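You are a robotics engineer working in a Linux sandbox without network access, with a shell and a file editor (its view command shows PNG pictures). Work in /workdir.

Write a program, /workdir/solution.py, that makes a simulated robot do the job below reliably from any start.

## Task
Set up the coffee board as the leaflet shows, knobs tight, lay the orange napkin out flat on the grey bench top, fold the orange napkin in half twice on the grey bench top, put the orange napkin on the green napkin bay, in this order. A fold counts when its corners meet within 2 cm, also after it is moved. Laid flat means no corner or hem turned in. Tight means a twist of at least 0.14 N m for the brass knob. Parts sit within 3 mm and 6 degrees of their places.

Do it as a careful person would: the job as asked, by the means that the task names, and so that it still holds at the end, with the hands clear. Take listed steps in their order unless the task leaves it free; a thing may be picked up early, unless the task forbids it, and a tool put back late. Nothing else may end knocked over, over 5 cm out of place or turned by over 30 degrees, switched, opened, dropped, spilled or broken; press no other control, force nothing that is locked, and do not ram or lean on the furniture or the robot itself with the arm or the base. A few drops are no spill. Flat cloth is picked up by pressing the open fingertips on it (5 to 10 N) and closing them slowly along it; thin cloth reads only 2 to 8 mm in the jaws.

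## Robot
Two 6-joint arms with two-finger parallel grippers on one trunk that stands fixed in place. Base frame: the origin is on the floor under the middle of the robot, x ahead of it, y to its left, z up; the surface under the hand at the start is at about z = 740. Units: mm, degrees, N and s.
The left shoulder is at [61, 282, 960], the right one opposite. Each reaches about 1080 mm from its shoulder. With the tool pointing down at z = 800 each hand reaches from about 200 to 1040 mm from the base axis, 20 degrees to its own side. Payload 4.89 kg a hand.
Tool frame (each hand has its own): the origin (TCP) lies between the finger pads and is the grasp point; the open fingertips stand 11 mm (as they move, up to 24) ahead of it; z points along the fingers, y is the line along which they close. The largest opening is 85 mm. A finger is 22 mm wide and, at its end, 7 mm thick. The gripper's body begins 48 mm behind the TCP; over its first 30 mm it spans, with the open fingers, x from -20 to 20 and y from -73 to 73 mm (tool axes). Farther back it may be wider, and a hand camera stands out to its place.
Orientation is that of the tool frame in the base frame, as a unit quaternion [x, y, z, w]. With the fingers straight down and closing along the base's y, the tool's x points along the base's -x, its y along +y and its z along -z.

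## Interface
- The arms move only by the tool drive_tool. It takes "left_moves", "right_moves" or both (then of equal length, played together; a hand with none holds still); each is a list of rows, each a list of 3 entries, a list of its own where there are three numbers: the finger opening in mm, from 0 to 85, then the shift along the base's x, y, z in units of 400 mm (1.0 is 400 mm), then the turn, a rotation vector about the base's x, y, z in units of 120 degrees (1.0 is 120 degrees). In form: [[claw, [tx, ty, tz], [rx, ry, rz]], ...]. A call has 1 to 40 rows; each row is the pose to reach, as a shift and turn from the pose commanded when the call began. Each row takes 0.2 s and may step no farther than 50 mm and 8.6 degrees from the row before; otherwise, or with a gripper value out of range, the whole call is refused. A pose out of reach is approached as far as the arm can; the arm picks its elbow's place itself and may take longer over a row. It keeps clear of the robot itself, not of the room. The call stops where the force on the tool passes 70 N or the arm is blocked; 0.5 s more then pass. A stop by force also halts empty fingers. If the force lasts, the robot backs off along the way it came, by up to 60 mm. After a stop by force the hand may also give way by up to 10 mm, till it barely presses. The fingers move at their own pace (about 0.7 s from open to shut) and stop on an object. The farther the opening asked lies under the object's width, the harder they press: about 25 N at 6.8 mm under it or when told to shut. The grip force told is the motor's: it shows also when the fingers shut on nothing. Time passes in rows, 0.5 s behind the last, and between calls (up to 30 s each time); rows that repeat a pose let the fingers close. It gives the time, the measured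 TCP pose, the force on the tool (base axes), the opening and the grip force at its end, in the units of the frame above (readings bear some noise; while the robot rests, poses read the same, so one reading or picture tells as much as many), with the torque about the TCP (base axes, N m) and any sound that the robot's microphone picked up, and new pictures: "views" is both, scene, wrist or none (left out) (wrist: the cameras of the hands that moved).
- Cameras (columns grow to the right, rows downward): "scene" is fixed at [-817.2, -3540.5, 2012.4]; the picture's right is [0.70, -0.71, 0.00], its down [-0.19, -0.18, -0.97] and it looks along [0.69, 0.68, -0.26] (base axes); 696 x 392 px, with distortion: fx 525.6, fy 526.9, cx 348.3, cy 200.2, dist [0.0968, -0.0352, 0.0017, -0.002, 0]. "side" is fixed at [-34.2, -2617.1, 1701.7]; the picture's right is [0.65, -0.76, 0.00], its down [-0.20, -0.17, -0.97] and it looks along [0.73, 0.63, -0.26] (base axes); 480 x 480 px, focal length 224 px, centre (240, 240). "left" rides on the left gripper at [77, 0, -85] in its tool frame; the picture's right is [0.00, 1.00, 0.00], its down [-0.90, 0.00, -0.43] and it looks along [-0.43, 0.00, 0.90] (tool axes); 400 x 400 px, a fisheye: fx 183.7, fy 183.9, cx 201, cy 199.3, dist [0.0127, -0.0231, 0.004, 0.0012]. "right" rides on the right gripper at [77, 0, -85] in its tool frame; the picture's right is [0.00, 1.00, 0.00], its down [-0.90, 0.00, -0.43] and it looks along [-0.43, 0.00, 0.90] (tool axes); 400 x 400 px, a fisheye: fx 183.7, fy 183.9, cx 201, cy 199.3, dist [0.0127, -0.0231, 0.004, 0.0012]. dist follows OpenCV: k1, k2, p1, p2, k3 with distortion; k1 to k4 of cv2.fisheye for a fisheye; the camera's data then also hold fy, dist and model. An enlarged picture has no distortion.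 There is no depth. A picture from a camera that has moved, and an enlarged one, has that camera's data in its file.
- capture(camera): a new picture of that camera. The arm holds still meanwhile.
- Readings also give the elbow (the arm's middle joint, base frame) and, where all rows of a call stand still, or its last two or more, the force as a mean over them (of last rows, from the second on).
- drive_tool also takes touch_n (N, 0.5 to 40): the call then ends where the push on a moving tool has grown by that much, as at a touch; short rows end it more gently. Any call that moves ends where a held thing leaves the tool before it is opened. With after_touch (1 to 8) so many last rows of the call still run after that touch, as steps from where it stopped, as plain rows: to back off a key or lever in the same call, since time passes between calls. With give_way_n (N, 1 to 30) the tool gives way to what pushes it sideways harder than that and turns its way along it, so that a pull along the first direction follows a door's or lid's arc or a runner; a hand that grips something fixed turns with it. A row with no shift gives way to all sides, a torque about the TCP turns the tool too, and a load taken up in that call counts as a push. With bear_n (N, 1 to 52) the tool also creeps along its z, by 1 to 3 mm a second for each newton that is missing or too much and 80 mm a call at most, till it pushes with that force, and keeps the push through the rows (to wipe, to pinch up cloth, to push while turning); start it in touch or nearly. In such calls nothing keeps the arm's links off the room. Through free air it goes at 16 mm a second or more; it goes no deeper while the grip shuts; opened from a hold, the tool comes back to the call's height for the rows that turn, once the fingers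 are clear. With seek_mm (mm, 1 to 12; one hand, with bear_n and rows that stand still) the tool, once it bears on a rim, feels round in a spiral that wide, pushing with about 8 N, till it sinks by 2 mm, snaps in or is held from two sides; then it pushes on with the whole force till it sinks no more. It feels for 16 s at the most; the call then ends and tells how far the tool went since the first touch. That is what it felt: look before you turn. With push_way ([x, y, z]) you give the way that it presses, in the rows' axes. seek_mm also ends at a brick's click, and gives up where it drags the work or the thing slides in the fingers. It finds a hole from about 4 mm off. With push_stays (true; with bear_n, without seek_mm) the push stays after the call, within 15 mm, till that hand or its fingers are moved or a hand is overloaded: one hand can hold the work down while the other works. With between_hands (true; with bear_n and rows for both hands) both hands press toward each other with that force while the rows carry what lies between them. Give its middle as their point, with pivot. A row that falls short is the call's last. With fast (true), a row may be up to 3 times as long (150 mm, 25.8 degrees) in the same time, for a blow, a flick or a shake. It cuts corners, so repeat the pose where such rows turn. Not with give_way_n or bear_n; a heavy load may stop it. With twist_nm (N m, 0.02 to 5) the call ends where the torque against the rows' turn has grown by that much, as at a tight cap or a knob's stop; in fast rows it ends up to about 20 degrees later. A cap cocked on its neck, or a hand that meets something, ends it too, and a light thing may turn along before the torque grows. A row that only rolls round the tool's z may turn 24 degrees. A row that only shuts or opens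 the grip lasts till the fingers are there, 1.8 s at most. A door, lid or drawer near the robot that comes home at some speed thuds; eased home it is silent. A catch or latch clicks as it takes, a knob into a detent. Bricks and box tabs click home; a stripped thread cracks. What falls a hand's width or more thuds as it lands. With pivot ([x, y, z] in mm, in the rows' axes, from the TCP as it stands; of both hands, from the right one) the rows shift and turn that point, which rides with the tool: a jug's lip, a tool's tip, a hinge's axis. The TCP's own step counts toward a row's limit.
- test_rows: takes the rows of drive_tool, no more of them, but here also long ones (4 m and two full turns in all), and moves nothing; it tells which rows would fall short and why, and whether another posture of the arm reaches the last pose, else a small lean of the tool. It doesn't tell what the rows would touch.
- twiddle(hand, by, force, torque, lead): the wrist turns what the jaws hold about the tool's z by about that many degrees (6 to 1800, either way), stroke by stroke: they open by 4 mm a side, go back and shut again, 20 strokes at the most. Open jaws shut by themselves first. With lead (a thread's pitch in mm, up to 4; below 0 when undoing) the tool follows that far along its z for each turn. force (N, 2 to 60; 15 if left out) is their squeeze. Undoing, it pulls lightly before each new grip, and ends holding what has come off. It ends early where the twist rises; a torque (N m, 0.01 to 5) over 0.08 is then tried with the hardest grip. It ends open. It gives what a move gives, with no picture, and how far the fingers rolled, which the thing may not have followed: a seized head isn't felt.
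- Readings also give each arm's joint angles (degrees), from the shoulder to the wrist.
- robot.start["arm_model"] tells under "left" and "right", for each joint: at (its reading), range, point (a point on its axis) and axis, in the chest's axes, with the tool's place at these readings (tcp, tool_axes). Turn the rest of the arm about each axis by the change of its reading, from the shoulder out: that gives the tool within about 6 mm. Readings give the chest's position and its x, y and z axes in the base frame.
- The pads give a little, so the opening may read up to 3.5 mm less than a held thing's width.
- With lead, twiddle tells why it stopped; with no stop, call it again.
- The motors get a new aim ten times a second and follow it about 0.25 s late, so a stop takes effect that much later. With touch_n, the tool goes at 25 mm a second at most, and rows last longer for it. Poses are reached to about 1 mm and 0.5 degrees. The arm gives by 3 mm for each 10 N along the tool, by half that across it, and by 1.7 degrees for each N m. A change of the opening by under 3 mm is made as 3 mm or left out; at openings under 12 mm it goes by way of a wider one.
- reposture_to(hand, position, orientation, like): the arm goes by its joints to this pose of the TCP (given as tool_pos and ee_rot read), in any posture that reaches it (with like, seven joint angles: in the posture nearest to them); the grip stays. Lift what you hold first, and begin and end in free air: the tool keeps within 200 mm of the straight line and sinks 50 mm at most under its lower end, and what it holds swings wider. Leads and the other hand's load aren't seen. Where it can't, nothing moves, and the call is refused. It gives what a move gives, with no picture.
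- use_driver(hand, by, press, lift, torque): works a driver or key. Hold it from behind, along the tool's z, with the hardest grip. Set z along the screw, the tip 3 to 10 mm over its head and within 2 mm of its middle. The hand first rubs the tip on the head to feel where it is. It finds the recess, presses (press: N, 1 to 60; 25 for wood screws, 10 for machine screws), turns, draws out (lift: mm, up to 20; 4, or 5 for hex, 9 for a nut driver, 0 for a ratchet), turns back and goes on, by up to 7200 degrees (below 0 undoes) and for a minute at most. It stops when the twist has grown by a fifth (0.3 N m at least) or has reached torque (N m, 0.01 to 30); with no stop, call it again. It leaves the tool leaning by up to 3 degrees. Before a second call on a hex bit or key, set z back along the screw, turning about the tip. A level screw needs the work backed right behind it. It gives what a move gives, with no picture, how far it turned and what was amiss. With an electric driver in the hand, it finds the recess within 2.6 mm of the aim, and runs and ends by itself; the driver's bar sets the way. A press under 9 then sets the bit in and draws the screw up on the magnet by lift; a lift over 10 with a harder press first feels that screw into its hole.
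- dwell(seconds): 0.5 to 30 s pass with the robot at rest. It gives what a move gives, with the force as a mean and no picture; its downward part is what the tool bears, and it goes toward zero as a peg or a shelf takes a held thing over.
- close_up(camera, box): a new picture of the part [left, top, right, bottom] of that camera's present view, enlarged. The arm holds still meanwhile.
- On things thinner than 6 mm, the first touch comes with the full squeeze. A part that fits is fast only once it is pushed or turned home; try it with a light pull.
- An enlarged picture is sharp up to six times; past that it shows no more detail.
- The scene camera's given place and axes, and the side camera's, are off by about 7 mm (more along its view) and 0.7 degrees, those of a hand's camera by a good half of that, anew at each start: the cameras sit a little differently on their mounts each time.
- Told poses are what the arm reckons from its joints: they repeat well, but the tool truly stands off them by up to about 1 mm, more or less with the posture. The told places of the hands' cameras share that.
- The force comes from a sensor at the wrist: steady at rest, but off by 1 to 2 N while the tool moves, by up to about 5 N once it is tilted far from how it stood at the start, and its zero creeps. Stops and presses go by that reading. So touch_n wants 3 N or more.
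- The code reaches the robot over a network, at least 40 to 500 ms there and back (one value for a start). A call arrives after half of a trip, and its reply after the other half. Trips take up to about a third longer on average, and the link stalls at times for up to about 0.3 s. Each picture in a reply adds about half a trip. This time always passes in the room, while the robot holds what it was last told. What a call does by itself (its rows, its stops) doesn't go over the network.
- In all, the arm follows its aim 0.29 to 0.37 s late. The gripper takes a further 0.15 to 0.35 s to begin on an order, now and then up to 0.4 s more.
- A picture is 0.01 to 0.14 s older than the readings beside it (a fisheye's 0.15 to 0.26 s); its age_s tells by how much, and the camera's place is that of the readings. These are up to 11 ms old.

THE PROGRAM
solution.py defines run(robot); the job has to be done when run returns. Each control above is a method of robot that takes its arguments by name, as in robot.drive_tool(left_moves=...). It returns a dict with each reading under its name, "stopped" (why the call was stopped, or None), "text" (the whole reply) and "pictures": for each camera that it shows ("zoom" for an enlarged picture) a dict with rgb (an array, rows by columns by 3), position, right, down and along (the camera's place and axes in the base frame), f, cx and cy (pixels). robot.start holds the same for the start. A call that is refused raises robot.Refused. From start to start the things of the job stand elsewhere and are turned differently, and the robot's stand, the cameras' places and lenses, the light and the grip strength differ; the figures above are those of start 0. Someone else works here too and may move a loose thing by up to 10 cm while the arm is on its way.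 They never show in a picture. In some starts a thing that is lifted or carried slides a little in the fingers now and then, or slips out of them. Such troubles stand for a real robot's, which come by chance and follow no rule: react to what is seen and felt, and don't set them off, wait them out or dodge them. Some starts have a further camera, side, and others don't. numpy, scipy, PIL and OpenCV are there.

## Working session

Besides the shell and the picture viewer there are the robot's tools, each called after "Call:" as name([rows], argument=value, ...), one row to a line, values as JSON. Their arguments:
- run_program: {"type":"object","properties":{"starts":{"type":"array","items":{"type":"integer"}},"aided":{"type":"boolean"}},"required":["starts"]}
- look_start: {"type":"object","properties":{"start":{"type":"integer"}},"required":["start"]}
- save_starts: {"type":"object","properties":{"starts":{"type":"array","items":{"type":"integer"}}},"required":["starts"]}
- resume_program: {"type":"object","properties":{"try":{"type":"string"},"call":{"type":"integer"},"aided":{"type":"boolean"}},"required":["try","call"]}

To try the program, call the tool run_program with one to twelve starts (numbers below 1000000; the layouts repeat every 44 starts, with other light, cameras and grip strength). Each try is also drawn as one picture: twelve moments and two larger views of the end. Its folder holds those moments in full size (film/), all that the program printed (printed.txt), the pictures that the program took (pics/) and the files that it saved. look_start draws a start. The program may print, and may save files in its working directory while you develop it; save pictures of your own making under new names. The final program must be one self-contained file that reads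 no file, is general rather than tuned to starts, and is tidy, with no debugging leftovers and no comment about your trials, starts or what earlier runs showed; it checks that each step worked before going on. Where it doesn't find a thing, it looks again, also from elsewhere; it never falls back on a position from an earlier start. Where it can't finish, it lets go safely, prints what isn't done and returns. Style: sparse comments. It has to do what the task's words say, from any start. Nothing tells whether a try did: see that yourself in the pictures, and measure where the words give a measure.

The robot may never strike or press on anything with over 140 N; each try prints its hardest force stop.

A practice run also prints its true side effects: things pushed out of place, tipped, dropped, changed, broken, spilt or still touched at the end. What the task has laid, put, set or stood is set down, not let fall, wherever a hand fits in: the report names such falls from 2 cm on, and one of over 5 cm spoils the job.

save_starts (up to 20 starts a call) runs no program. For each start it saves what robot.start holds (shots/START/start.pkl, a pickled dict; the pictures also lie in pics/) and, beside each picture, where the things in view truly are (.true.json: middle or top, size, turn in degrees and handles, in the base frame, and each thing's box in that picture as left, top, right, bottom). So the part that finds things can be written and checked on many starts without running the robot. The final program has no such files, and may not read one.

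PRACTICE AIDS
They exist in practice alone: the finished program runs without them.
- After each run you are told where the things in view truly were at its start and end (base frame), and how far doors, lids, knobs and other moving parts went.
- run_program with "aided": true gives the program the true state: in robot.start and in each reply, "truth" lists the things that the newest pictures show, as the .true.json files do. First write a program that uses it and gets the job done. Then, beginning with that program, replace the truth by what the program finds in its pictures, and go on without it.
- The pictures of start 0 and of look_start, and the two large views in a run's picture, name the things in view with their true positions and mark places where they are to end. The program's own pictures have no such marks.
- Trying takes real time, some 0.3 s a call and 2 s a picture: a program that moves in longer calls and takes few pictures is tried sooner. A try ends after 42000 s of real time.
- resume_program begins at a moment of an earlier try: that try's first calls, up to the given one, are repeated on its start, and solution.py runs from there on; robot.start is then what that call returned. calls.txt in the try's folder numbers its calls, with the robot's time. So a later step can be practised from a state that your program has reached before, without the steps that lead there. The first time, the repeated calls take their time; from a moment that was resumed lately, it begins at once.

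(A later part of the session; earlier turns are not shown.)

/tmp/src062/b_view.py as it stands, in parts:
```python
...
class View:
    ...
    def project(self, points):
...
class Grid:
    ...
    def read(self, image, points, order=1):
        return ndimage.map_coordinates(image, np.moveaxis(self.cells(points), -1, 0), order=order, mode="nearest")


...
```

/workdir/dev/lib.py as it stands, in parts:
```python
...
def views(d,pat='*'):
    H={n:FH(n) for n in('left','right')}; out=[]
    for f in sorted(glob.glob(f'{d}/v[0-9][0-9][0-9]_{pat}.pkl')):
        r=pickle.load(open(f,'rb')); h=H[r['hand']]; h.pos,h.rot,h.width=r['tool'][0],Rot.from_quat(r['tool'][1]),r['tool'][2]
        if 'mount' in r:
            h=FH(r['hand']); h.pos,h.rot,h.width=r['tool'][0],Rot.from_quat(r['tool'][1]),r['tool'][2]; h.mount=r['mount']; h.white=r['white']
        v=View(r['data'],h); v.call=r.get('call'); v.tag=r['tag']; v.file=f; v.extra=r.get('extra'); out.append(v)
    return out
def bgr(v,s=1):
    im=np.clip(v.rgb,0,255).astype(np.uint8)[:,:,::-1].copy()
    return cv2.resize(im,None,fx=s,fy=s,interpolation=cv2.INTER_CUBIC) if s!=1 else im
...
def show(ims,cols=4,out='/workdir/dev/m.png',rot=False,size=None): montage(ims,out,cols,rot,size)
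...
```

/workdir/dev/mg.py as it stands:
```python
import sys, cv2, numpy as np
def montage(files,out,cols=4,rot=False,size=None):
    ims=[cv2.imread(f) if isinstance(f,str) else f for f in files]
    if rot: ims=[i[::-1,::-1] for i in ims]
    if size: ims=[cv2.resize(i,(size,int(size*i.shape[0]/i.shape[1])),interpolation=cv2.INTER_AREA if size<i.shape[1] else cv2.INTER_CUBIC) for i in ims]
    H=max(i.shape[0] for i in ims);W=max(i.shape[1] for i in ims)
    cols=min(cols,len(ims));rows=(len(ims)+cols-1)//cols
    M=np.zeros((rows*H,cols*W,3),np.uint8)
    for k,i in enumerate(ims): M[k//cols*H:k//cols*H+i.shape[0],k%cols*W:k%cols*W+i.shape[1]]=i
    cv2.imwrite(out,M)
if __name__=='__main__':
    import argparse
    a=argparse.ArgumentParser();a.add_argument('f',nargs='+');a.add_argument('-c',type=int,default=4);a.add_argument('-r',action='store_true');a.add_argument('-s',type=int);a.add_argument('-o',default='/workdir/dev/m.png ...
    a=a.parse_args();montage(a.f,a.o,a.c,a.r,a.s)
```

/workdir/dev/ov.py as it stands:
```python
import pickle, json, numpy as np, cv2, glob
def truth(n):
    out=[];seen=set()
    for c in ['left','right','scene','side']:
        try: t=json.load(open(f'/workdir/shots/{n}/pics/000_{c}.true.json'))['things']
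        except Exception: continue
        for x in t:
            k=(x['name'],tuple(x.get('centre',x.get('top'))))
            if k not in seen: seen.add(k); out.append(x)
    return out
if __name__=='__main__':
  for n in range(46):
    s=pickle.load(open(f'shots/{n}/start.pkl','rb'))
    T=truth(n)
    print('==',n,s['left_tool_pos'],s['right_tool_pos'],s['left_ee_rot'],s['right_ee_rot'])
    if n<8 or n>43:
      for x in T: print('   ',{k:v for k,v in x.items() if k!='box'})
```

```bash
cd /workdir && cat src/a_core.py src/f_moves.py dev/devhead.py dev/n1.py dev/shim.py
```

```text
"""Sets up the coffee board, then flattens, folds and stows the napkin, by wrist cameras and touch."""
import itertools
import re

import cv2
import numpy as np
from scipy import ndimage, optimize
from scipy.spatial.transform import Rotation as Rot

UP = np.array([0.0, 0.0, 1.0])
DOWN = Rot.from_quat([0, 1, 0, 0])
LENS = np.array([77.0, 0.0, -85.0])
BENCH = 740.0


class Trouble(Exception):
    """A step did not work, but may if it is tried again."""


class Lost(Exception):
    """The job cannot be finished."""


# ---------------------------------------------------------------- geometry

def norm(v):
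    return np.linalg.norm(v, axis=-1)


def unit(v):
    v = np.asarray(v, float)
    return v / (norm(v)[..., None] + 1e-12)


def wrap(angle, period=360.0):
    return (angle + period / 2) % period - period / 2


def heading(v):
    return np.degrees(np.arctan2(v[1], v[0]))


def way(angle):
    a = np.radians(angle)
    return np.stack([np.cos(a), np.sin(a), np.zeros_like(a)], -1)


def at(p, z):
    return np.array([p[0], p[1], z], float)


def spin(angle):
    return Rot.from_euler("z", angle, degrees=True)


def frame(yaw, tilt=0.0, roll=0.0):
    """Tool orientation: the camera faces yaw, and the fingers lean that way by tilt."""
    return spin(yaw) * Rot.from_euler("y", -tilt, degrees=True) * DOWN * spin(roll)


# ---------------------------------------------------------------- arms

def tip(opening):
    """How far the fingertips stand ahead of the TCP."""
    return np.sqrt(57.15 ** 2 - (opening / 2 - 5) ** 2) - 32.2


class Hand:
    def __init__(self, bot, name):
        self.bot, self.name = bot, name
        self.side = 1 if name == "left" else -1
        model = bot.now["arm_model"][name]
        point, axis = np.array(model["point"]), np.array(model["axis"])
        self.base = point[0] + np.array(bot.now["chest position"])
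        flat = point - np.outer(point @ axis[1], axis[1])
        self.span = norm(flat[3] - flat[1]) + norm(flat[4] - flat[3])
        self.offset = abs((point[6] - point[0]) @ axis[1])
        self.link = abs((point[6] - point[5]) @ axis[5])
        self.length = abs((np.array(model["tcp"]) - point[5]) @ axis[6])
        self.turn = np.array([heading(self.rot.apply([-1, 0, 0])), 0.0, 0.0])
        self.claw = 85.0
        self.mount, self.white = np.zeros(6), None

    @property
    def pos(self):
        return np.array(self.bot.now[self.name + "_tool_pos"], float)

    @property
    def rot(self):
        return Rot.from_quat(self.bot.now[self.name + "_ee_rot"])

    @property
    def width(self):
        return self.bot.now[self.name + "_gripper_width"]

    @property
    def force(self):
        return np.array(self.bot.now[self.name + "_contact_force"], float)

    @property
    def other(self):
        return self.bot.right if self.side > 0 else self.bot.left

    def posture(self, pos, rot):
        """Reach to spare (mm), last joint's angle, wrist's side bend and the first wrist joint's place."""
        x, _, z = rot.as_matrix().T
        wrist = pos - self.length * z - self.base
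        swing = heading(wrist) + self.side * np.degrees(np.arcsin(min(1.0, self.offset / norm(wrist[:2]))))
        ahead, across = way(swing), way(swing + 90)
        link = unit(np.cross(z, across))
        joint = wrist - self.link * link
        stretch = np.hypot(joint @ ahead, joint[2])
        roll = np.degrees(np.arctan2(np.cross(-link, x) @ z, -link @ x))
        bend = np.degrees(np.arcsin(z @ across))
        return min(self.span - stretch, stretch - 230), roll, bend, self.base + joint - (joint @ across) * across

    def reaches(self, pos, turn, spare=6.0):
        slack, roll, bend, _ = self.posture(np.asarray(pos, float), frame(*turn))
        return slack > spare and abs(roll) < 170 and abs(bend) < 62

    def unwound(self, start, turn0, pos, turn):
        """The yaw to turn to, counted the way round that the last joint allows."""
        best = None
        for extra in (0, 360, -360):
            goal = np.array([turn0[0] + wrap(turn[0] - turn0[0]) + extra, turn[1], turn[2]])
            rolls = [self.posture(start + (pos - start) * s, frame(*(turn0 + (goal - turn0) * s)))[1]
                     for s in np.linspace(0, 1, 9)]
            worst = np.abs(np.degrees(np.unwrap(np.radians(rolls)))).max()
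            if best is None or worst < best[0] - 1:
                best = (worst, goal)
        return best[1]

    def plan(self, stops, step=48.0, rows=None):
        """Rows through the stops; a stop is (position, turn or None, opening or None)."""
        pos, turn, out = self.pos, self.turn.copy(), []
        lag = (self.rot * frame(*turn).inv()).as_rotvec()
        for k, stop in enumerate(stops):
            goal, aim, claw = (list(stop) + [None, None])[:3]
            goal = pos if goal is None else np.asarray(goal, float)
            aim = turn if aim is None else self.unwound(pos, turn, goal, (list(aim) + [0.0, 0.0])[:3])
            self.claw = self.claw if claw is None else float(np.clip(claw, 0, 85))
            change = np.abs(aim - turn)
            upright = max(abs(aim[1]), abs(turn[1])) < 1e-6 and norm(goal - pos) < 1e-6 and not lag.any()
            angle = np.hypot(change[0] + change[2], change[1]) + np.degrees(norm(lag))
            n = int(max(1, np.ceil(norm(goal - pos) / step), np.ceil(angle / (22 if upright else 8.3))))
            n = rows[k] if rows else n
            for s in np.arange(1, n + 1) / n:
                out.append((self.claw, pos + (goal - pos) * s,
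                            Rot.from_rotvec(lag * (1 - s)) * frame(*(turn + (aim - turn) * s))))
            pos, turn, lag = goal, aim, np.zeros(3)
        self.turn = turn
        return out

    def go(self, *stops, step=48.0, **options):
        return self.bot.drive({self: self.plan(stops, step)}, **options)

    def shift(self, by, rows=1, claw=None, **options):
        """A straight move counted from the commanded pose, for use in contact."""
        self.claw = self.claw if claw is None else float(np.clip(claw, 0, 85))
        moves = [[self.claw, list(np.asarray(by, float) * k / rows / 400), [0, 0, 0]] for k in range(1, rows + 1)]
        return self.bot.call("drive_tool", **{self.name + "_moves": moves}, **options)

    def grip(self, claw):
        self.shift([0, 0, 0], 2, claw)
        return self.width


class Bot:
    def __init__(self, robot):
        self.robot, self.now = robot, dict(robot.start)
        self.left, self.right = Hand(self, "left"), Hand(self, "right")
        self.hands = (self.left, self.right)

    def call(self, name, **arguments):
        try:
            reply = getattr(self.robot, name)(**arguments)
        except self.robot.Refused as refusal:
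            raise Trouble(f"the robot refused {name}: {refusal}") from refusal
        self.now.update(reply)
        trace(self, name, arguments, reply)  #dev
        return reply

    def drive(self, plans, **options):
        """Plays planned rows of one or both hands, in as few calls as the limits allow."""
        base = {hand: (hand.pos, hand.rot) for hand in plans}
        total, first = max(len(rows) for rows in plans.values()), 0
        while True:
            moves, last = {hand: [] for hand in plans}, first
            while last < total and last - first < 40:
                rows = {hand: rows[min(last, len(rows) - 1)] for hand, rows in plans.items()}
                turns = {hand: (row[2] * base[hand][1].inv()).as_rotvec(degrees=True) for hand, row in rows.items()}
                if max(norm(t) for t in turns.values()) > 168:
                    break
                for hand, row in rows.items():
                    moves[hand].append([row[0], list((row[1] - base[hand][0]) / 400), list(turns[hand] / 120)])
                last += 1
            reply = self.call("drive_tool", **{hand.name + "_moves": rows for hand, rows in moves.items()}, **options)
            if last >= total or reply["stopped"]:
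                return reply
            base = {hand: rows[min(last, len(rows)) - 1][1:] for hand, rows in plans.items()}
            first = last

    def together(self, left, right, step=48.0, **options):
        """Both hands pass their stops at the same moments."""
        counts = []
        for k in range(1, len(left) + 1):
            lengths = []
            for hand, stops in zip(self.hands, (left, right)):
                kept = hand.turn, hand.claw
                before = len(hand.plan(stops[:k - 1], step))
                hand.turn, hand.claw = kept
                lengths.append(len(hand.plan(stops[:k], step)) - before)
                hand.turn, hand.claw = kept
            counts.append(max(lengths))
        return self.drive({self.left: self.left.plan(left, rows=counts),
                           self.right: self.right.plan(right, rows=counts)}, **options)


# ---------------------------------------------------------------- moving about

def within_reach(hand, pos, turn):
    pos = np.array(pos, float)
    for _ in range(80):
        if hand.posture(pos, frame(*turn))[0] > 4:
            break
        pos += 5 * unit(at(hand.base - pos, 0)) * (1 if norm((pos - hand.base)[:2]) > 600 else -1)
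    return pos


def guarded(reply):
    if reply["stopped"]:
        raise Trouble(f"a move was stopped: {reply['stopped']}")


def way_to(scene, hand, goal, turn, opening=None, load=None):
    """Stops that lead up, across and down to the goal, no higher than the things on the way demand."""
    start, goal = hand.pos, np.asarray(goal, float)
    turn = hand.unwound(start, hand.turn, goal, (list(turn) + [0.0, 0.0])[:3])
    level = 0.0
    for s in np.linspace(0, 1, int(max(norm((goal - start)[:2]) / 15, np.abs(turn - hand.turn).max() / 10)) + 2):
        pos, lean = at(start + (goal - start) * s, 900), hand.turn + (turn - hand.turn) * s
        points = body(hand, pos, lean, max(hand.width, opening or 0))
        if load is not None:
            points = np.r_[points, load.kind.hull(Place(pos, frame(*lean)) * load.held)]
        level = max(level, 900 + scene.headroom(points, [load]))
    high = [at(start, max(level, start[2])), at(goal, max(level, goal[2]))]
    return [(within_reach(hand, high[0], hand.turn),), (within_reach(hand, high[1], turn), turn, opening), (goal,), (None,), (None,)]


def travel(scene, hand, goal, turn, opening=None, load=None):
    guarded(hand.go(*way_to(scene, hand, goal, turn, opening, load)))


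def park(scene, hand):
    """Takes a hand out of the other's way."""
    spot = np.array([430.0, 90 + hand.side * 560, 1010.0])
    if norm(hand.pos - spot) > 30:
        travel(scene, hand, spot, (0, 0), 85)


def look_over(scene, hand, spot, yaw=0.0, z=1080.0):
    """Holds the camera high over a spot, or as near to that as the arm reaches."""
    park(scene, hand.other)
    turn = (yaw, np.interp(spot[0], (600, 700), (0, 10)))
    travel(scene, hand, within_reach(hand, at(spot, z) + 60 * way(yaw), turn), turn, 85)


def calibrate(scene, hand):
    """Finds how the camera really sits on the hand, from several views of the board."""
    board = scene.one(BOARD)
    park(scene, hand.other)
    middle, views = board.place.world([93, 0, 16]), []
    for yaw, offset in ((0, (-40, 60, 290)), (75, (10, 70, 190)), (150, (-70, 30, 240)), (-75, (-30, -110, 230)),
                        (0, (20, -90, 180)), (-150, (-90, -10, 210))):
        pos = within_reach(hand, middle + offset, (yaw, 0))
        if hand.reaches(pos, (yaw, 0), 0):
            travel(scene, hand, pos, (yaw, 0), 85)
            views.append(close_up(hand, ring(middle, 125)))
            keep('cal', views[-1])  #dev
    place = fit(BOARD.edges, board.place, views, [8, 8, 0, 0, 0, 2], (9, 7, 5, 4, 3, 2, 1.2, 0.8, 0.5), mount=True)
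    log('calibrated', hand.name, hand.mount, place.pos, place.yaw, np.array([support(BOARD.edges, place, v) for v in views]))  #dev
    if np.median([support(BOARD.edges, place, view) for view in views]) < 0.7:
        hand.mount = np.zeros(6)
        return False
    board.place = place
    return True


def find_all(scene, kinds=COUNTS):
    """Looks from one place after another until none of these kinds is missing."""
    left, right = scene.bot.hands
    spots = [(left, (700, 300), 0), (right, (780, -120), 0), (left, (600, 560), 20), (right, (620, -150), -20),
             (left, (620, 80), -20), (right, (850, 0), 50), (right, (850, -300), -50), (left, (800, 620), 40),
             (left, (520, 300), 0), (left, (560, 720), 0), (right, (520, -50), 0)]
    for hand, spot, yaw in spots:
        if not set(kinds) & set(scene.missing()):
            break
        look_over(scene, hand, spot, yaw)
        scene.scan(hand, kinds)
    log('missing', [k.name for k in scene.missing() if k in kinds])  #dev


def survey(scene):
    scene.bot.together(*[[(at(hand.pos, max(hand.pos[2], 1060)), None, 85)] for hand in scene.bot.hands])
    find_all(scene, [BOARD, LEAFLET])
    for hand, spots in zip(scene.bot.hands, ([(580, 200), (580, 500)], [(580, -60), (800, -120)])):
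        if not any(calibrate(scene, hand) for _ in range(2)):
            raise Trouble(f"the {hand.name} camera could not be checked against the board")
        for spot in spots:
            look_over(scene, hand, spot)
            scene.scan(hand, [kind for kind in COUNTS if hand.side < 0 or kind not in (HOLDER, POST, KNOB)])
    find_all(scene)


# ---- dev only
import time as _time, pickle as _pickle
_T0=[None]
def log(*a):
    with open('log.txt','a') as f:
        with np.printoptions(precision=2,suppress=True,linewidth=200): print(*[round(x,2) if isinstance(x,float) else x for x in a],file=f)
_N=[0]
def trace(bot,name,args,reply):
    _N[0]+=1
    if _T0[0] is None: _T0[0]=_time.time()
    hs=[h for h in bot.hands if h.name+'_moves' in args or args.get('hand')==h.name or args.get('camera')==h.name]
    o={k:v for k,v in args.items() if not k.endswith('_moves')}
    extra=[l for l in reply['text'].split('\n') if not l.startswith(('time','left_','right_','chest','left joints','right joints'))]
    with open('trace.txt','a') as f:
        print(_N[0],f"t={bot.now['time']} rt={_time.time()-_T0[0]:.0f}",name,o,*[f"{h.name} {h.pos.tolist()} w={h.width} F={h.force.tolist()}" for h in hs if name!='close_up'],'STOP:'+str(reply['stopped']) if reply.get('stopped') else '',extra if name!='close_up' else '',file=f)
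def true(bot,name):
    t=bot.now.get('truth'); 
    if t is None: return []
    t=t['things'] if isinstance(t,dict) else t
    return [x for x in t if x['name']==name]
# ---- end dev
_K=[0]
def keep(tag,v,extra=None):
    _K[0]+=1
    with open(f'v{_K[0]:03d}_{tag}.pkl','wb') as f:
        _pickle.dump(dict(tag=tag,hand=v.hand.name,data=dict(v.data),tool=(v.tool[0],v.tool[1].as_quat(),v.tool[2]),extra=extra,mount=v.hand.mount,white=v.hand.white,call=_N[0]),f)
_NM={'coffee board':'board','coffee dripper':'dripper','mesh filter':'filter','enamel mug':'mug','sugar pot':'sugar pot','milk pot':'milk pot','small water glass':'glass','sugar pot lid':'lid','stand bridge':'bridge','stand post':'post','brass knob':'knob','post holder':'post holder','leaflet':'leaflet'}
def versus(bot,name,place):
    t=bot.now.get('truth')
    if t is None: return ''
    t=t['things'] if isinstance(t,dict) else t
    c=[x for x in t if _NM.get(x['name'])==name and 'centre' in x]
    if not c: return 'no truth'
    x=min(c,key=lambda x:norm(np.array(x['centre'])-place.pos)); p=at(x['centre'],x['foot_top_z'][0])
    if name=='mug': p=p-10.5*way(x['yaw']-90)
    return f"[err {np.round(place.pos-p,1).tolist()} yaw {wrap(place.yaw-x['yaw'],90 if name=='post' else 180):.1f} truetilt {x['tilt']}]"
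import traceback
def run(robot):
    b,sc=restore(robot,STATES['055_start10']); sc.cloth=np.array([[697,-3,740.]]); _CAP[0]=b.now['time']+750
    try:
        fold_and_stow(sc); log('NAPKIN DONE',b.now['time'])
        fetch_back(sc,look_in_bay(sc)); sketch(sc,look_on_bench(sc),'fetched')
    except Exception as e: log('TROUBLE',traceback.format_exc())
ARM={'left': {'at': [11.33, 13.51, 0.0, 89.94, 103.45, 90.0, 11.36], 'range': [[-170.0, 170.0], [-95.0, 112.0], [0.0, 0.0], [2.0, 164.0], [-66.0, 273.0], [-170.0, 170.0], [-175.0, 175.0]], 'point': [[60.0, 420.0, 0.0], [32.9, 284.7, 0.0], [32.9, 284.7, 0.0], [155.9, 393.6, 413.2], [529.8, 318.7, 322.1], [504.8, 194.2, 322.1], [602.9, 174.6, 222.1]], 'axis': [[0.0, 0.0, -1.0], [0.1965, 0.9805, 0.0], [0.0, 0.0, 0.0], [0.1965, 0.9805, 0.0], [-0.1965, -0.9805, 0.0], [0.9805, -0.1965, 0.0001], [-0.0001, 0.0001, 1.0]], 'slides': [False, False, False, False, False, False, False], 'tcp': [602.9, 174.5, 80.1], 'tool_axes': [[-1.0, -0.0005, -0.0001], [-0.0005, 1.0, -0.0001], [0.0001, -0.0001, -1.0]]}, 'right': {'at': [-1.73, 16.61, 0.0, 86.59, 103.27, 89.95, -1.7], 'range': [[-170.0, 170.0], [-95.0, 112.0], [0.0, 0.0], [2.0, 164.0], [-66.0, 273.0], [-170.0, 170.0], [-175.0, 175.0]], 'point': [[60.0, -420.0, 0.0], [64.2, -282.1, 0.0], [64.2, -282.1, 0.0], [181.7, -416.7, 407.3], [563.1, -428.2, 317.7], [567.0, -301.2, 317.7], [667.1, -304.2, 217.9]], 'axis': [[0.0, 0.0, 1.0], [0.0301, 0.9995, 0.0], [0.0, 0.0, 0.0], [0.0301, 0.9995, 0.0], [-0.0301, -0.9995, 0.0], [-0.9995, 0.0301, -0.0013], [0.0013, 0.0008, -1.0]], 'slides': [False, False, False, False, False, False, False], 'tcp': [667.2, -304.1, 75.8], 'tool_axes': [[-1.0, 0.0005, -0.0013], [0.0005, 1.0, 0.0008], [0.0013, 0.0008, -1.0]]}}
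class Shim:
    def __init__(s,robot):
        s.r=robot; st=dict(robot.start); pics={}
        for n in ('left','right'):
            rep=robot.capture(camera=n); st.update(rep); pics[n]=rep['pictures'][n]
        st['pictures']=pics; st.setdefault('arm_model',ARM); s.start=st
    def __getattr__(s,k): return getattr(s.r,k)
def resumed(robot):
    b=Bot(Shim(robot))
    for h in b.hands:
        h.claw=0.0 if h.width<9 else min(85.0,h.width); z=h.rot.apply(UP); h.turn[0]=heading(h.rot.apply([0,1,0]))-90
        h.turn[1]=round(np.degrees(np.arctan2(z@way(h.turn[0]),-z[2])))
    return b
def restore(robot,state):
    b=resumed(robot); sc=Scene(b); K={k.name:k for k in COUNTS}
    sc.things=[Thing(K[n],Place(p,y)) for n,p,y in state['things']]; sc.fronts=state['fronts']
    for h,(m,w) in zip(b.hands,state['hands']): h.mount=np.array(m); h.white=np.array(w)
    return b,sc
```

```bash
cd /workdir && cat dev/fs.py && python3 dev/fs.py runs/059_* runs/062_* 2>&1 | cut -c1-220 | head -70; for r in runs/062_start81 runs/062_start84; do grep -h "BOARD DONE\|FLAT\|NAPKIN DONE" $r/log.txt; tail -1 $r/trace.txt | cut -c1-60; n=$(grep "BOARD DONE" $r/log.txt | sed 's/.* c//'); sed -n ${n}p $r/trace.txt | cut -c1-50; done
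```

```text
import sys,re,glob
for d in sys.argv[1:]:
    L=open(d+'/log.txt').read().split('\n'); out=[]; stage=None
    for l in L:
        m=re.match(r's\d+ t\d+ c(\d+) (folds \d|lined|bay) .*size (\S+)',l); tag=None
        if m: tag=m[2].replace('folds ','F').replace('lined','l')
        else:
            m2=re.match(r'   (scooped|placed|free|hanging|pressed) ',l)
            if m2: tag=m2[1][:2]
        if tag in('F0','F1','F2'): stage=tag
        if not tag or tag in('fr','ha','pr') or (tag in('l','sc') and stage!='F1' and not (tag=='sc' and stage=='F2')) or tag=='l': continue
        p=re.search(r'PAIRS (\S+)=\d+ (\S+)=',l); s=re.search(r'SPREAD (\d+) xy \d+ (\[\[.*?\]\])',l)
        if p and tag!='pl': out.append(f'{tag} {p[1]}{p[2]}')
        elif s:
            C=eval(s[2])
            if tag=='pl' and stage=='F1': order=sorted(range(4),key=lambda k:C[k][2])
            try: C=[C[k] for k in order]
            except NameError: pass
            if tag=='bay' and out and out[-1].startswith('bay'): out.pop()
            if tag=='pl' and stage=='F2': continue
            out.append(f'{tag} {s[1]}:'+' '.join(f'{c[0]-C[0][0]},{c[1]-C[0][1]}'+(f',{c[2]-C[0][2]}' if abs(c[2]-C[0][2])>5 and tag!='pl' else '') for c in C[1:]))
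    print(d[5:].replace('_start','/'),' | '.join(out))
059/22 F1 [0,-1,1][3,6,0] | sc [4,-3,1][2,1,1] | pl 36:4,-3 -14,5 -6,2 | F2 5:5,-2 0,0 2,2 | sc 8:3,6 0,2 0,4,6 | bay 6:4,5 6,2 6,1
059/23 F1 [-1,1,1][-6,2,12] | sc [0,-1,1][-2,-3,12] | pl 34:0,-4 -14,6 -10,6 | F2 12:0,-6,10 0,3,10 0,3,11 | sc 10:8,3 0,3 0,2 | bay 16:15,0 9,0 9,-2
059/24 F1 [2,-3,9][3,1,0] | sc [-1,2,0][5,6,4] | pl 38:-1,2 -9,1 -17,10 | F2 22:-2,2 -4,14 -8,20 | sc 21:-2,-4 -12,-6,7 -18,-8 | bay 8:-4,0 -1,-2 -7,-2
059/25 F1 [-9,3,5][-1,5,1] | sc [-5,-1,2][-1,3,0] | pl 35:-5,-1 -15,-1 -13,1 | F2 13:-4,0 -1,-2 -8,3,10 | sc 8:-1,-2 2,1 -5,-3 | bay 15:4,-2 9,0 6,-6,12
059/26 
059/27 F1 [-3,-8,17][-4,-2,0] | sc [2,-3,0][-3,2,1] | pl 35:-1,2 -15,4 -8,2 | F2 16:-1,4 -8,11 -6,12,9 | sc 16:-4,-4 -14,-7 -12,-5 | bay 19:-4,1 -10,-5,-9 -17,-5,7
059/30 F1 [-1,0,0][-4,-6,6] | sc [4,-2,5][0,2,1] | pl 25:4,-2 -10,7 -6,4 | F2 4:1,-2 2,2 1,0 | sc 6:3,2 0,4 1,2 | bay 9:8,1 5,-3 7,-2
059/32 
059/38 F1 [10,-7,0][-4,-3,1] | sc [2,-3,1][7,9,6] | pl 38:2,-4 -4,-4 -14,8 | F2 9:2,-2 4,-7 1,1 | sc 10:2,4 6,6 -1,4 | bay 13:4,3 11,3,6 6,2
059/48 F1 [-2,2,2][-2,-1,3] | sc [0,-1,2][-1,1,2] | pl 38:0,-2 -17,4 -18,7 | F2 25:0,-2 -5,20 -2,22
059/63 
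059/77 F1 [-7,0,11][-2,5,1] | sc [-5,-1,1][-3,3,2] | pl 39:-5,0 -19,8 -13,8 | F2 19:-4,1 -6,5 -12,14 | sc 20:-2,-6 -6,-7 -16,-12 | bay 16:0,-3 -1,-5 -10,-12
062/26 F1 [-3,-1,3][-12,-3,10] | sc [2,-11,10][2,1,1] | pl 34:2,-11 -15,5 -10,3 | F2 21:5,-10 -4,6 -6,7 | sc 22:12,3 -5,-4,8 -7,-6,8 | bay 14:11,3 -1,-3 -1,-5
062/42 F1 [-4,-4,18][-2,2,1] | sc [-2,-1,1][2,2,2] | pl 34:-2,-2 -12,3 -6,-1 | F2 9:-1,-1 -1,5 -2,8 | sc 11:2,1 -5,0 -9,-1 | bay 6:4,0 3,0 0,-4
062/72 
062/73 F1 [0,-7,2][-7,-3,4] | sc [2,-7,4][-8,-2,0] | pl 34:2,-7 -18,8 -8,3 | F2 26:2,-6 -7,10 -11,13,10 | sc 26:3,4 -14,-8 -18,-10 | bay 25:5,3 -8,-7 -9,-13,9
062/75 F1 [1,2,1][-6,-4,1] | sc [-1,2,2][4,-6,1] | pl 34:6,-6 -12,3 -10,-1 | F2 18:5,-6 -3,10 -3,8 | sc 19:6,8 -12,2 -10,3 | bay 24:9,3 -14,-5 -11,-5
062/78 F1 [-3,5,6][-18,-2,4] | sc [4,-20,3][-4,-2,0] | pl 44:2,-20 -22,2 -20,2 | F2 28:1,-21 -14,1,10 -7,0 | sc 32:20,10,-18 -4,-8 0,-3 | bay 38:-14,-35 2,-13,9 0,-5 | F1 [-7,-11,17][2,3,1]
062/80 F1 [-1,-1,5][-2,-4,0] | sc [3,-2,0][2,1,1] | pl 35:-4,2 -17,6 -11,3 | F2 19:-5,2 -7,12 -9,12,11 | sc 21:-4,-7,-16 -14,-6 -14,-6 | bay 20:-5,-4 -12,-8 -12,-12,11
062/81 F1 [-1,2,0][0,3,7] | sc [-6,1,8][2,2,2] | pl 36:-5,0 -15,5 -9,0 | F2 16:-6,-1,8 -10,10,9 -8,8,10 | sc 16:3,-4,12 -9,-6,12 -7,-6,13 | bay 18:-1,-4,6 -13,-10 -11,-12,8
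062/83 
062/84 F1 [1,-1,1][-6,-3,8] | sc [2,-6,7][2,4,3] | pl 34:2,-7 -6,-6 -12,2 | F2 8:2,-6 -3,0 0,1 | sc 10:6,6 -4,2 -2,5 | bay 11:10,4 6,0 7,4
062/85 F1 [-4,-4,3][-4,-4,1] | sc [4,-3,1][-4,2,0] | pl 33:3,-4 -14,5 -5,3 | F2 14:3,-4 -1,6 -1,9 | sc 15:3,4 -8,0 -11,-1 | bay 13:4,2 -6,-4 -6,-6
062/87 F1 [-1,-5,7][-4,-1,7] | sc [0,-2,7][-3,0,0] | pl 35:0,-2 -14,6 -7,2 | F2 16:1,-2 -2,2 -7,1,14 | sc 6:1,0 -4,-3 -2,-4 | bay 21:-1,-3 -7,-8 -7,-17,11 | F1 [0,-13,1][-5,-1,3] | sc [0,-6,4][9,3,2] | pl 38:0,-6 -22,6 -
BOARD DONE 1009.5 c371
FLAT 1396.6
NAPKIN DONE 1659.0
640 t=1695.3 rt=3152 drive_tool {} right [430.4, -469.6, 100
371 t=1009.5 rt=1325 close_up {'camera': 'left', '
BOARD DONE 970.8 c406
FLAT 1286.8
NAPKIN DONE 1515.9
661 t=1546.1 rt=2920 drive_tool {} right [430.0, -469.5, 101
406 t=970.8 rt=1319 close_up {'camera': 'left', 'b
```

```bash
cd /workdir && for r in 062_start26 062_start78 059_start38; do echo == $r; grep -A14 "folds 0" runs/$r/log.txt | grep -v "^ *pull\|scoop \[" | cut -c1-200 | head -12; done; ls runs/062_start73 | grep -i "bay\|folds"; cat dev/lib.py
```

```text
== 062_start26
s12 t1329 c495 folds 0 sh 0.99 size [273,275] yaw 2 at [581,-49] sq [263,100] | open 0.98 sides [271,271,274,271] diag 389 380 z [1,7,1,1]
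s13 t1351 c503 lined sh 1.00 size [275,275] yaw -1 at [588,-172] sq [261,103] | open 0.99 sides [270,271,275,271] diag 388 381 z [1,7,1,1]
   edge x [-22,246,249,-22] true-est [[5,2,-2]] [[9,-4,3]] [[5,-6,-3]] [[3,-5,-4]]
   scooped c512 [0,11,-30]#0 [0,-9,-34]#3 [1.6, 1.6] sides [253,269,266,267] diag 374 372 z [20,7,1,22]
   expected x [188,191] true-est [[-1,-5,7]] [[-4,-6,1]]
   far x [185,182] true-est [[2,2,2]] [[5,-1,-2]]
   placed c517 [5,-15,-29]#0 [3,9,-33]#3 [1.6, 1.6] PAIRS [-19,2,20]=28 [-16,-3,33]=37 top 34
   free c521 [] PAIRS [-3,-1,3]=4 [-12,-3,10]=16 top 14
s15 t1408 c524 folds 1 sh 0.51 size [138,277] yaw -0 at [545,-178] sq [130,104] | open 0.51 PAIRS [-3,-1,3]=4 [-12,-3,10]=16 top 14
s16 t1430 c532 lined sh 0.50 size [279,139] yaw -2 at [591,-114] sq [130,107] | open 0.5 PAIRS [0,-3,2]=4 [2,-11,10]=15 top 14
   edge x [-19,248,250,-25] true-est [[-2,-2,0],[-2,1,-4]] [[2,3,0],[4,-8,10]] [[2,122,3]] [[4,130,3]]
   scooped c541 [1,7,-29]#1 [-74,25,74]#1 [2.4, 1.9] PAIRS [2,-11,10]=15 [2,1,1]=2 top 20
== 062_start78
s10 t1141 c417 folds 0 sh 0.98 size [284,269] yaw 3 at [582,-51] sq [264,106] | open 0.97 sides [270,269,270,273] diag 377 389 z [4,1,1,2]
s11 t1163 c425 lined sh 0.98 size [274,278] yaw -2 at [588,-184] sq [262,108] | open 0.97 sides [269,267,272,275] diag 377 389 z [4,1,1,2]
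   edge x [-20,241,248,-24] true-est [[0,3,-3]] [[10,1,-4]] [[6,1,1]] [[4,-3,-4]]
   scooped c434 [0,9,-32]#2 [0,-6,-31]#3 [1.6, 1.6] sides [266,259,268,268] diag 368 382 z [4,1,21,20]
   expected x [183,190] true-est [[1,-2,1]] [[-10,-3,4]]
   far x [180,176] true-est [[4,2,-1]] [[4,-4,3]]
   placed c439 [3,-12,-31]#2 [2,7,-30]#3 [1.6, 1.6] PAIRS [-17,2,32]=36 [-16,3,29]=33 top 33
   free c443 [] PAIRS [-3,5,6]=8 [-18,-2,4]=19 top 13
s13 t1219 c446 folds 1 sh 0.50 size [139,276] yaw 2 at [547,-180] sq [129,105] | open 0.49 PAIRS [-3,5,6]=8 [-18,-2,4]=19 top 13
s14 t1241 c454 lined sh 0.50 size [276,140] yaw -3 at [589,-126] sq [128,109] | open 0.5 PAIRS [-6,-3,6]=9 [2,-21,3]=21 top 14
   edge x [-22,246,250,-23] true-est [[6,5,-8],[0,1,-1]] [[9,-20,3],[5,0,0]] [[5,119,3]] [[1,129,2]]
   scooped c463 [0,9,-32]#2 [-75,21,68]#2 [2.4, 2.4] PAIRS [4,-20,3]=21 [-4,-2,0]=4 top 22
== 059_start38
s12 t1085 c445 folds 0 sh 0.98 size [274,270] yaw 0 at [583,-88] sq [259,103] | open 0.99 sides [265,271,274,270] diag 383 381 z [1,6,8,1]
s13 t1106 c453 lined sh 0.99 size [272,275] yaw 1 at [585,-221] sq [260,103] | open 0.98 sides [267,272,272,269] diag 383 380 z [1,6,8,1]
   edge x [-22,243,244,-22] true-est [[0,2,-3]] [[7,1,0]] [[6,-1,0]] [[1,-5,-2]]
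   scooped c462 [0,3,-30]#0 [0,-7,-34]#1 [1.6, 1.6] sides [263,267,271,265] diag 378 376 z [20,22,8,1]
   expected x [185,186] true-est [[-7,-2,1]] [[-5,-4,8]]
   far x [176,178] true-est [[2,2,0]] [[3,1,3]]
   placed c467 [1,-7,-30]#0 [2,7,-34]#1 [1.6, 1.6] PAIRS [-10,-6,33]=35 [-14,-3,26]=30 top 35
   free c471 [] PAIRS [10,-7,0]=12 [-4,-3,1]=5 top 16
s15 t1158 c474 folds 1 sh 0.50 size [137,278] yaw -1 at [540,-227] sq [128,106] | open 0.51 PAIRS [10,-7,0]=12 [-4,-3,1]=5 top 16
s16 t1179 c482 lined sh 0.50 size [278,137] yaw -3 at [590,-163] sq [126,106] | open 0.5 PAIRS [7,10,0]=12 [2,-3,1]=4 top 16
   edge x [-20,246,249,-24] true-est [[-1,3,-4],[-5,-7,-9]] [[3,-1,3],[1,2,2]] [[0,128,3]] [[-1,123,-20]]
   scooped c491 [0,-2,-25]#3 [-64,29,63]#3 [2.5, 1.9] PAIRS [2,-3,1]=4 [7,9,6]=13 top 25
s17_folds.png
s20_folds.png
s23_folds.png
s25_bay.png
s26_bay.png
v130_sheet_folds.pkl
v131_sheet_folds.pkl
v134_sheet_folds.pkl
v135_sheet_folds.pkl
v138_sheet_folds.pkl
v139_sheet_folds.pkl
v140_sheet_bay.pkl
v141_sheet_bay.pkl
import sys,glob,pickle,json,os
exec(''.join(open(f).read() for f in sorted(glob.glob('/workdir/src/*.py'))))
def trace(*a): pass
def keep(*a): pass
def versus(*a): return ''
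def log(*a): print(*a)
np.set_printoptions(precision=2,suppress=True,linewidth=200)
class FH:
    def __init__(s,name): s.name=name; s.white=None; s.mount=np.zeros(6); s.side=1 if name=='left' else -1
def views(d,pat='*'):
    H={n:FH(n) for n in('left','right')}; out=[]
    for f in sorted(glob.glob(f'{d}/v[0-9][0-9][0-9]_{pat}.pkl')):
        r=pickle.load(open(f,'rb')); h=H[r['hand']]; h.pos,h.rot,h.width=r['tool'][0],Rot.from_quat(r['tool'][1]),r['tool'][2]
        if 'mount' in r:
            h=FH(r['hand']); h.pos,h.rot,h.width=r['tool'][0],Rot.from_quat(r['tool'][1]),r['tool'][2]; h.mount=r['mount']; h.white=r['white']
        v=View(r['data'],h); v.call=r.get('call'); v.tag=r['tag']; v.file=f; v.extra=r.get('extra'); out.append(v)
    return out
def bgr(v,s=1):
    im=np.clip(v.rgb,0,255).astype(np.uint8)[:,:,::-1].copy()
    return cv2.resize(im,None,fx=s,fy=s,interpolation=cv2.INTER_CUBIC) if s!=1 else im
sys.path.insert(0,'/workdir/dev')
from mg import montage
def show(ims,cols=4,out='/workdir/dev/m.png',rot=False,size=None): montage(ims,out,cols,rot,size)
def draw(v,items,s=2,text=None):
    im=bgr(v,s)
    for model,place in items:
        pairs=place.world(outline(model,place,v)); 
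        if not len(pairs): continue
        px=v.project(pairs[:,0]); _,_,w,near=match(v,pairs,0.6)
        for p,ok in zip(px,(w>.3)&near):
            cv2.circle(im,tuple(np.round(((p+.5)*s-.5)*8).astype(int)),int(9+2*s),(0,255,0) if ok else (255,0,255),-1,cv2.LINE_AA,3)
    if text: cv2.putText(im,text,(3,18),0,.55,(255,255,255),3); cv2.putText(im,text,(3,18),0,.55,(0,0,0),1)
    return im
def measure(build,g0,items,slack,reaches=(1.5,1,.7,.5,.5),mount=False,gs=2.0):
    """joint fit of shape parameters; items: list of [place, views]"""
    keys=list(g0); g=np.array([g0[k] for k in keys],float); free=np.flatnonzero(slack)
    for reach in reaches:
        hands=list({id(v.hand):v.hand for _,vs in items for v in vs}.values()) if mount else []
        n=len(g)+len(items)*len(free)+6*len(hands)
        H=np.zeros((n,n)); b=np.zeros(n); rows=[]
        M=build(**dict(zip(keys,g))); Ms=[build(**dict(zip(keys,g+1e-3*np.eye(len(g))[k]))) for k in range(len(g))]
        for i,(pl,vs) in enumerate(items):
            for v in vs:
                v.mounted(v.hand.mount); e=outline(M,pl,v); q,a,w,_=match(v,pl.world(e),reach)
                f=lambda pl,e:((v.project(pl.world(e[:,0]))-q)*a).sum(1)
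                r=f(pl,e); J=np.zeros((len(r),n))
                for k,m in enumerate(Ms):
                    e2=outline(m,pl,v)
                    if len(e2)==len(e): J[:,k]=(f(pl,e2)-r)/1e-3
                for j,k in enumerate(free):
                    d=np.eye(6)[k]*.01; J[:,len(g)+i*len(free)+j]=(f(Place(pl.pos+d[:3],Rot.from_rotvec(d[3:],degrees=True)*pl.rot),e)-r)/.01
                if mount:
                    o=len(g)+len(items)*len(free)+6*[id(h) for h in hands].index(id(v.hand))
                    for k in range(6): v.mounted(v.hand.mount+np.eye(6)[k]*.01); J[:,o+k]=(f(pl,e)-r)/.01
                    v.mounted(v.hand.mount)
                rows.append((J,r,w,np.full(len(r),max(.5,.3*reach*v.focal[0]/norm(pl.pos-v.eye)))))
        J,r,w,wd=[np.concatenate(x) for x in zip(*rows)]; st=np.zeros(n)
        pri=np.r_[np.full(len(g),gs),np.tile(np.array(slack)[free],len(items)),np.tile([3,3,3,.5,.5,.5],len(hands))]**-2.0
        for _ in range(6):
            W=w/(1+((r+J@st)/wd)**2)/(4*wd**2); st=-np.linalg.solve(J.T@(J*W[:,None])+np.diag(pri),J.T@(W*r))
        g+=st[:len(g)]
        for i,it in enumerate(items):
            d=np.zeros(6); d[free]=st[len(g)+i*len(free):len(g)+(i+1)*len(free)]; it[0]=Place(it[0].pos+d[:3],Rot.from_rotvec(d[3:],degrees=True)*it[0].rot)
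        for j,h in enumerate(hands): o=len(g)+len(items)*len(free)+6*j; h.mount=h.mount+st[o:o+6]
    for _,vs in items:
        for v in vs: v.mounted(v.hand.mount)
    return dict(zip(keys,np.round(g,2).tolist()))
from ov import truth
def startviews(n):
    s=pickle.load(open(f'/workdir/shots/{n}/start.pkl','rb')); out=[]
    for k in('left','right'):
        h=FH(k); h.pos,h.rot,h.width=np.array(s[k+'_tool_pos']),Rot.from_quat(s[k+'_ee_rot']),85.
        out.append(View(s['pictures'][k],h))
    return out

KINDS={k.name.replace(' ','_'):k for k in COUNTS}
def checks(d,pat='*',sel=None,cols=6,size=320):
    ims=[]
    for v in views(d,pat):
        k=KINDS.get(v.tag.replace('held_',''))
        if k is None or v.extra is None: continue
        pl=Place(v.extra[0],Rot.from_quat(v.extra[1])); s,c=support(k.edges,pl,v),colouring(k,pl,v)
        if sel and not sel(v,s,c): continue
        ims.append(draw(v,[(k.edges,pl)],1,f'{os.path.basename(v.file)[1:4]} {v.tag} {s:.2f} {c:.2f}'))
    return ims
```

```bash
cd /workdir && cat > dev/t20.py <<'E'
exec(open('/workdir/dev/lib.py').read())
ims=[]
for d in ['062_start73','062_start75','062_start80','062_start81','062_start42','062_start85']:
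    v=views('runs/'+d,'sheet_bay')[-1]; C=v.extra; im=bgr(v,1)
    print(im.shape,v.eye)
    for p in v.project(C): cv2.circle(im,tuple(int(x) for x in p),1,(255,0,0),-1)
    ims.append(im)
show(ims,3,size=520)
E
python3 dev/t20.py; cat src/b_view.py | sed -n 1,161p
```

```text
(400, 400, 3) [ 669.03  448.45 1067.53]
(400, 400, 3) [ 669.3   491.13 1066.64]
(400, 400, 3) [ 737.14  509.31 1068.25]
(400, 400, 3) [ 717.27  498.52 1066.32]
(400, 400, 3) [ 677.89  439.45 1067.65]
(400, 400, 3) [ 681.6   510.6  1070.83]
# ---------------------------------------------------------------- pictures

class View:
    """A hand camera's picture, with the camera's place corrected by the measured mount error."""

    def __init__(self, picture, hand):
        self.data, self.hand = picture, hand
        self.rgb = np.asarray(picture["rgb"], np.float32)
        self.told = np.column_stack([picture[k] for k in ("right", "down", "along")])
        self.focal = np.array([picture["f"], picture.get("fy", picture["f"])])
        self.middle = np.array([picture["cx"], picture["cy"]]) - 0.5
        self.lens = picture["dist"] if picture.get("model") == "fisheye" else None
        self.tool = (hand.pos, hand.rot, hand.width)
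        self.mounted(hand.mount)

    def mounted(self, mount):
        self.eye = np.asarray(self.data["position"], float) + self.told @ mount[:3]
        self.axes = self.told @ Rot.from_rotvec(mount[3:], degrees=True).as_matrix()

    def bulge(self, angle):
        return 1 + sum(k * angle ** (2 * i + 2) for i, k in enumerate(self.lens))

    def project(self, points):
        local = (np.asarray(points, float) - self.eye) @ self.axes
        if self.lens is None:
            flat = local[..., :2] / np.maximum(local[..., 2:], 1e-3)
        else:
            radius = norm(local[..., :2]) + 1e-9
            angle = np.minimum(np.arctan2(radius, local[..., 2]), 1.5)
            flat = local[..., :2] * (angle * self.bulge(angle) / radius)[..., None]
        return flat * self.focal + self.middle

    def rays(self, pixels):
        flat = (np.asarray(pixels, float) - self.middle) / self.focal
        depth = np.ones(flat.shape[:-1])
        if self.lens is not None:
            radius = angle = norm(flat) + 1e-9
            for _ in range(6):
                angle = radius / self.bulge(angle)
            flat, depth = flat * (np.sin(angle) / radius)[..., None], np.cos(angle)
        return unit(np.concatenate([flat, depth[..., None]], -1) @ self.axes.T)

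    def lift(self, pixels, z):
        rays = self.rays(pixels)
        return self.eye + rays * ((z - self.eye[2]) / np.minimum(rays[..., 2], -1e-3))[..., None]

    def sample(self, pixels, image=None):
        grid = np.asarray(pixels, np.float32)
        flat = grid.reshape(grid.shape[0], -1, 2)
        image = self.rgb if image is None else image
        out = cv2.remap(image, flat[..., 0], flat[..., 1], cv2.INTER_LINEAR, borderMode=cv2.BORDER_REPLICATE)
        return out.reshape(grid.shape[:-1] + image.shape[2:])

    def inside(self, pixels, margin=2):
        size = np.array(self.rgb.shape[1::-1])
        ok = ((pixels >= margin) & (pixels <= size - 1 - margin)).all(-1)
        return ok if self.lens is None else ok & (norm(pixels - self.middle) < 0.48 * size[0])

    def shows(self, points):
        """Whether points are in the picture and not behind the hand's own fingers."""
        pos, rot, opening = self.tool
        eye, local = (self.eye - pos) @ rot.as_matrix(), (points - pos) @ rot.as_matrix()
        seen = self.inside(self.project(points), 4)
        between = (np.abs(local) < (25, min(opening / 2 + 1, 9), 45)).all(-1)
        for x in (12, 0, -12):
            cut = eye + (local - eye) * ((eye[0] - x) / np.maximum(eye[0] - local[..., 0], 1e-3))[..., None]
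            out, back = np.abs(cut[..., 1]) - opening / 2, tip(opening) - cut[..., 2]
            finger = (back > -2) & (out > -1.5 - np.maximum(back - 38, 0)) & (out < np.clip(back, 15, 36))
            seen &= between | (local[..., 0] > x) | ~(finger | (cut[..., 2] < -40))
        return seen

    def tones(self, points):
        """Lightness, redness and blueness as logarithms, against the bench's own colour."""
        colour = np.log((self.sample(self.project(points)) / self.hand.white + 0.04) / 1.04)
        return np.stack([colour.mean(-1), colour[..., 0] - colour[..., 1], colour[..., 2] - colour[..., 1]], -1)


class Grid:
    """A level raster over the bench: rows run along x, columns along y."""

    def __init__(self, low, high, pitch):
        self.low, self.pitch = np.array(low[:2], float), pitch
        self.shape = tuple(np.ceil((np.array(high[:2]) - self.low) / pitch).astype(int) + 1)

    @classmethod
    def around(cls, centre, reach, pitch):
        return cls(np.array(centre[:2]) - reach, np.array(centre[:2]) + reach, pitch)

    def points(self, z):
        cells = np.stack(np.meshgrid(*map(np.arange, self.shape), indexing="ij"), -1)
        return self.place(cells, z)

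    def place(self, cells, z):
        xy = self.low + np.asarray(cells, float) * self.pitch
        return np.concatenate([xy, np.full(xy.shape[:-1] + (1,), z)], -1)

    def cells(self, points):
        return (np.asarray(points, float)[..., :2] - self.low) / self.pitch

    def read(self, image, points, order=1):
        return ndimage.map_coordinates(image, np.moveaxis(self.cells(points), -1, 0), order=order, mode="nearest")


TONES = {
    "wood": ((-1.3, 0.2), (0.05, 0.42), (-0.95, -0.28)),
    "green": ((-3.0, -0.7), (-0.9, -0.18), (-0.5, 0.0)),
    "brown": ((-3.0, -0.8), (0.28, 0.7), (-0.62, -0.15)),
    "brass": ((-2.6, 0.2), (0.0, 0.85), (-2.2, -0.66)),
    "gleam": ((-3.0, 0.4), (-0.02, 0.6), (-2.2, -0.35)),
    "red": ((-2.2, -0.2), (0.55, 1.8), (-0.42, 0.15)),
    "orange": ((-2.4, 0.3), (0.27, 1.3), (-1.1, -0.2)),
    "blue": ((-1.3, 0.0), (-0.7, -0.13), (0.04, 0.4)),
    "black": ((-3.3, -0.8), (-0.1, 0.22), (-0.2, 0.12)),
    "dark": ((-3.0, -0.45), (0.03, 0.7), (-0.62, 0.0)),
    "dim": ((-1.4, -0.35), (-0.1, 0.15), (-0.17, 0.08)),
    "pale": ((-0.5, 0.4), (-0.08, 0.1), (-0.1, 0.12)),
    "grey": ((-3.0, 0.6), (-0.12, 0.13), (-0.2, 0.15)),
    "plain": ((-1.3, 0.4), (-0.1, 0.13), (-0.2, 0.12)),
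}


def likeness(tones, name):
    low, high = np.array(TONES[name]).T
    return np.clip(1 - (np.maximum(low - tones, tones - high) / [0.3, 0.07, 0.07]).max(-1), 0, 1)


def balance(view):
    """Takes the bench's colour from a wide picture."""
    points = Grid((520, -300), (950, 700), 6).points(BENCH)
    colours = view.sample(view.project(points))[view.shows(points)]
    view.hand.white = np.median(colours[colours.min(1) >= np.percentile(colours.min(1), 45)], 0)


def picture(hand):
    return View(hand.bot.call("capture", camera=hand.name)["pictures"][hand.name], hand)


def close_up(hand, points):
    """An enlarged picture that takes in the given points."""
    start = hand.bot.robot.start
    first = start["pictures"][hand.name]
    carry = hand.rot * Rot.from_quat(start[hand.name + "_ee_rot"]).inv()
    data = dict(first, position=hand.pos + carry.apply(first["position"] - np.array(start[hand.name + "_tool_pos"])),
                **{k: carry.apply(first[k]) for k in ("right", "down", "along")})
    wide = View(data, hand)
    pixels = wide.project(np.reshape(points, (-1, 3)))
    centre, half = (pixels.min(0) + pixels.max(0)) / 2, max(np.ptp(pixels, axis=0).max() / 2 + 2, 16)
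    box = np.clip(np.r_[centre - half, centre + half], 0, wide.rgb.shape[0]).round().astype(int)
    if min(box[2:] - box[:2]) < 12:
        raise Trouble("the place to look at is out of the camera's view")
    return View(hand.bot.call("close_up", camera=hand.name, box=box.tolist())["pictures"]["zoom"], hand)


def dots(xs, ys, z):
    return [(x, y, z) for x in xs for y in ys]


def ring(centre, radius, count=12):
    return np.asarray(centre, float) + radius * way(np.arange(count) * 360.0 / count)
```

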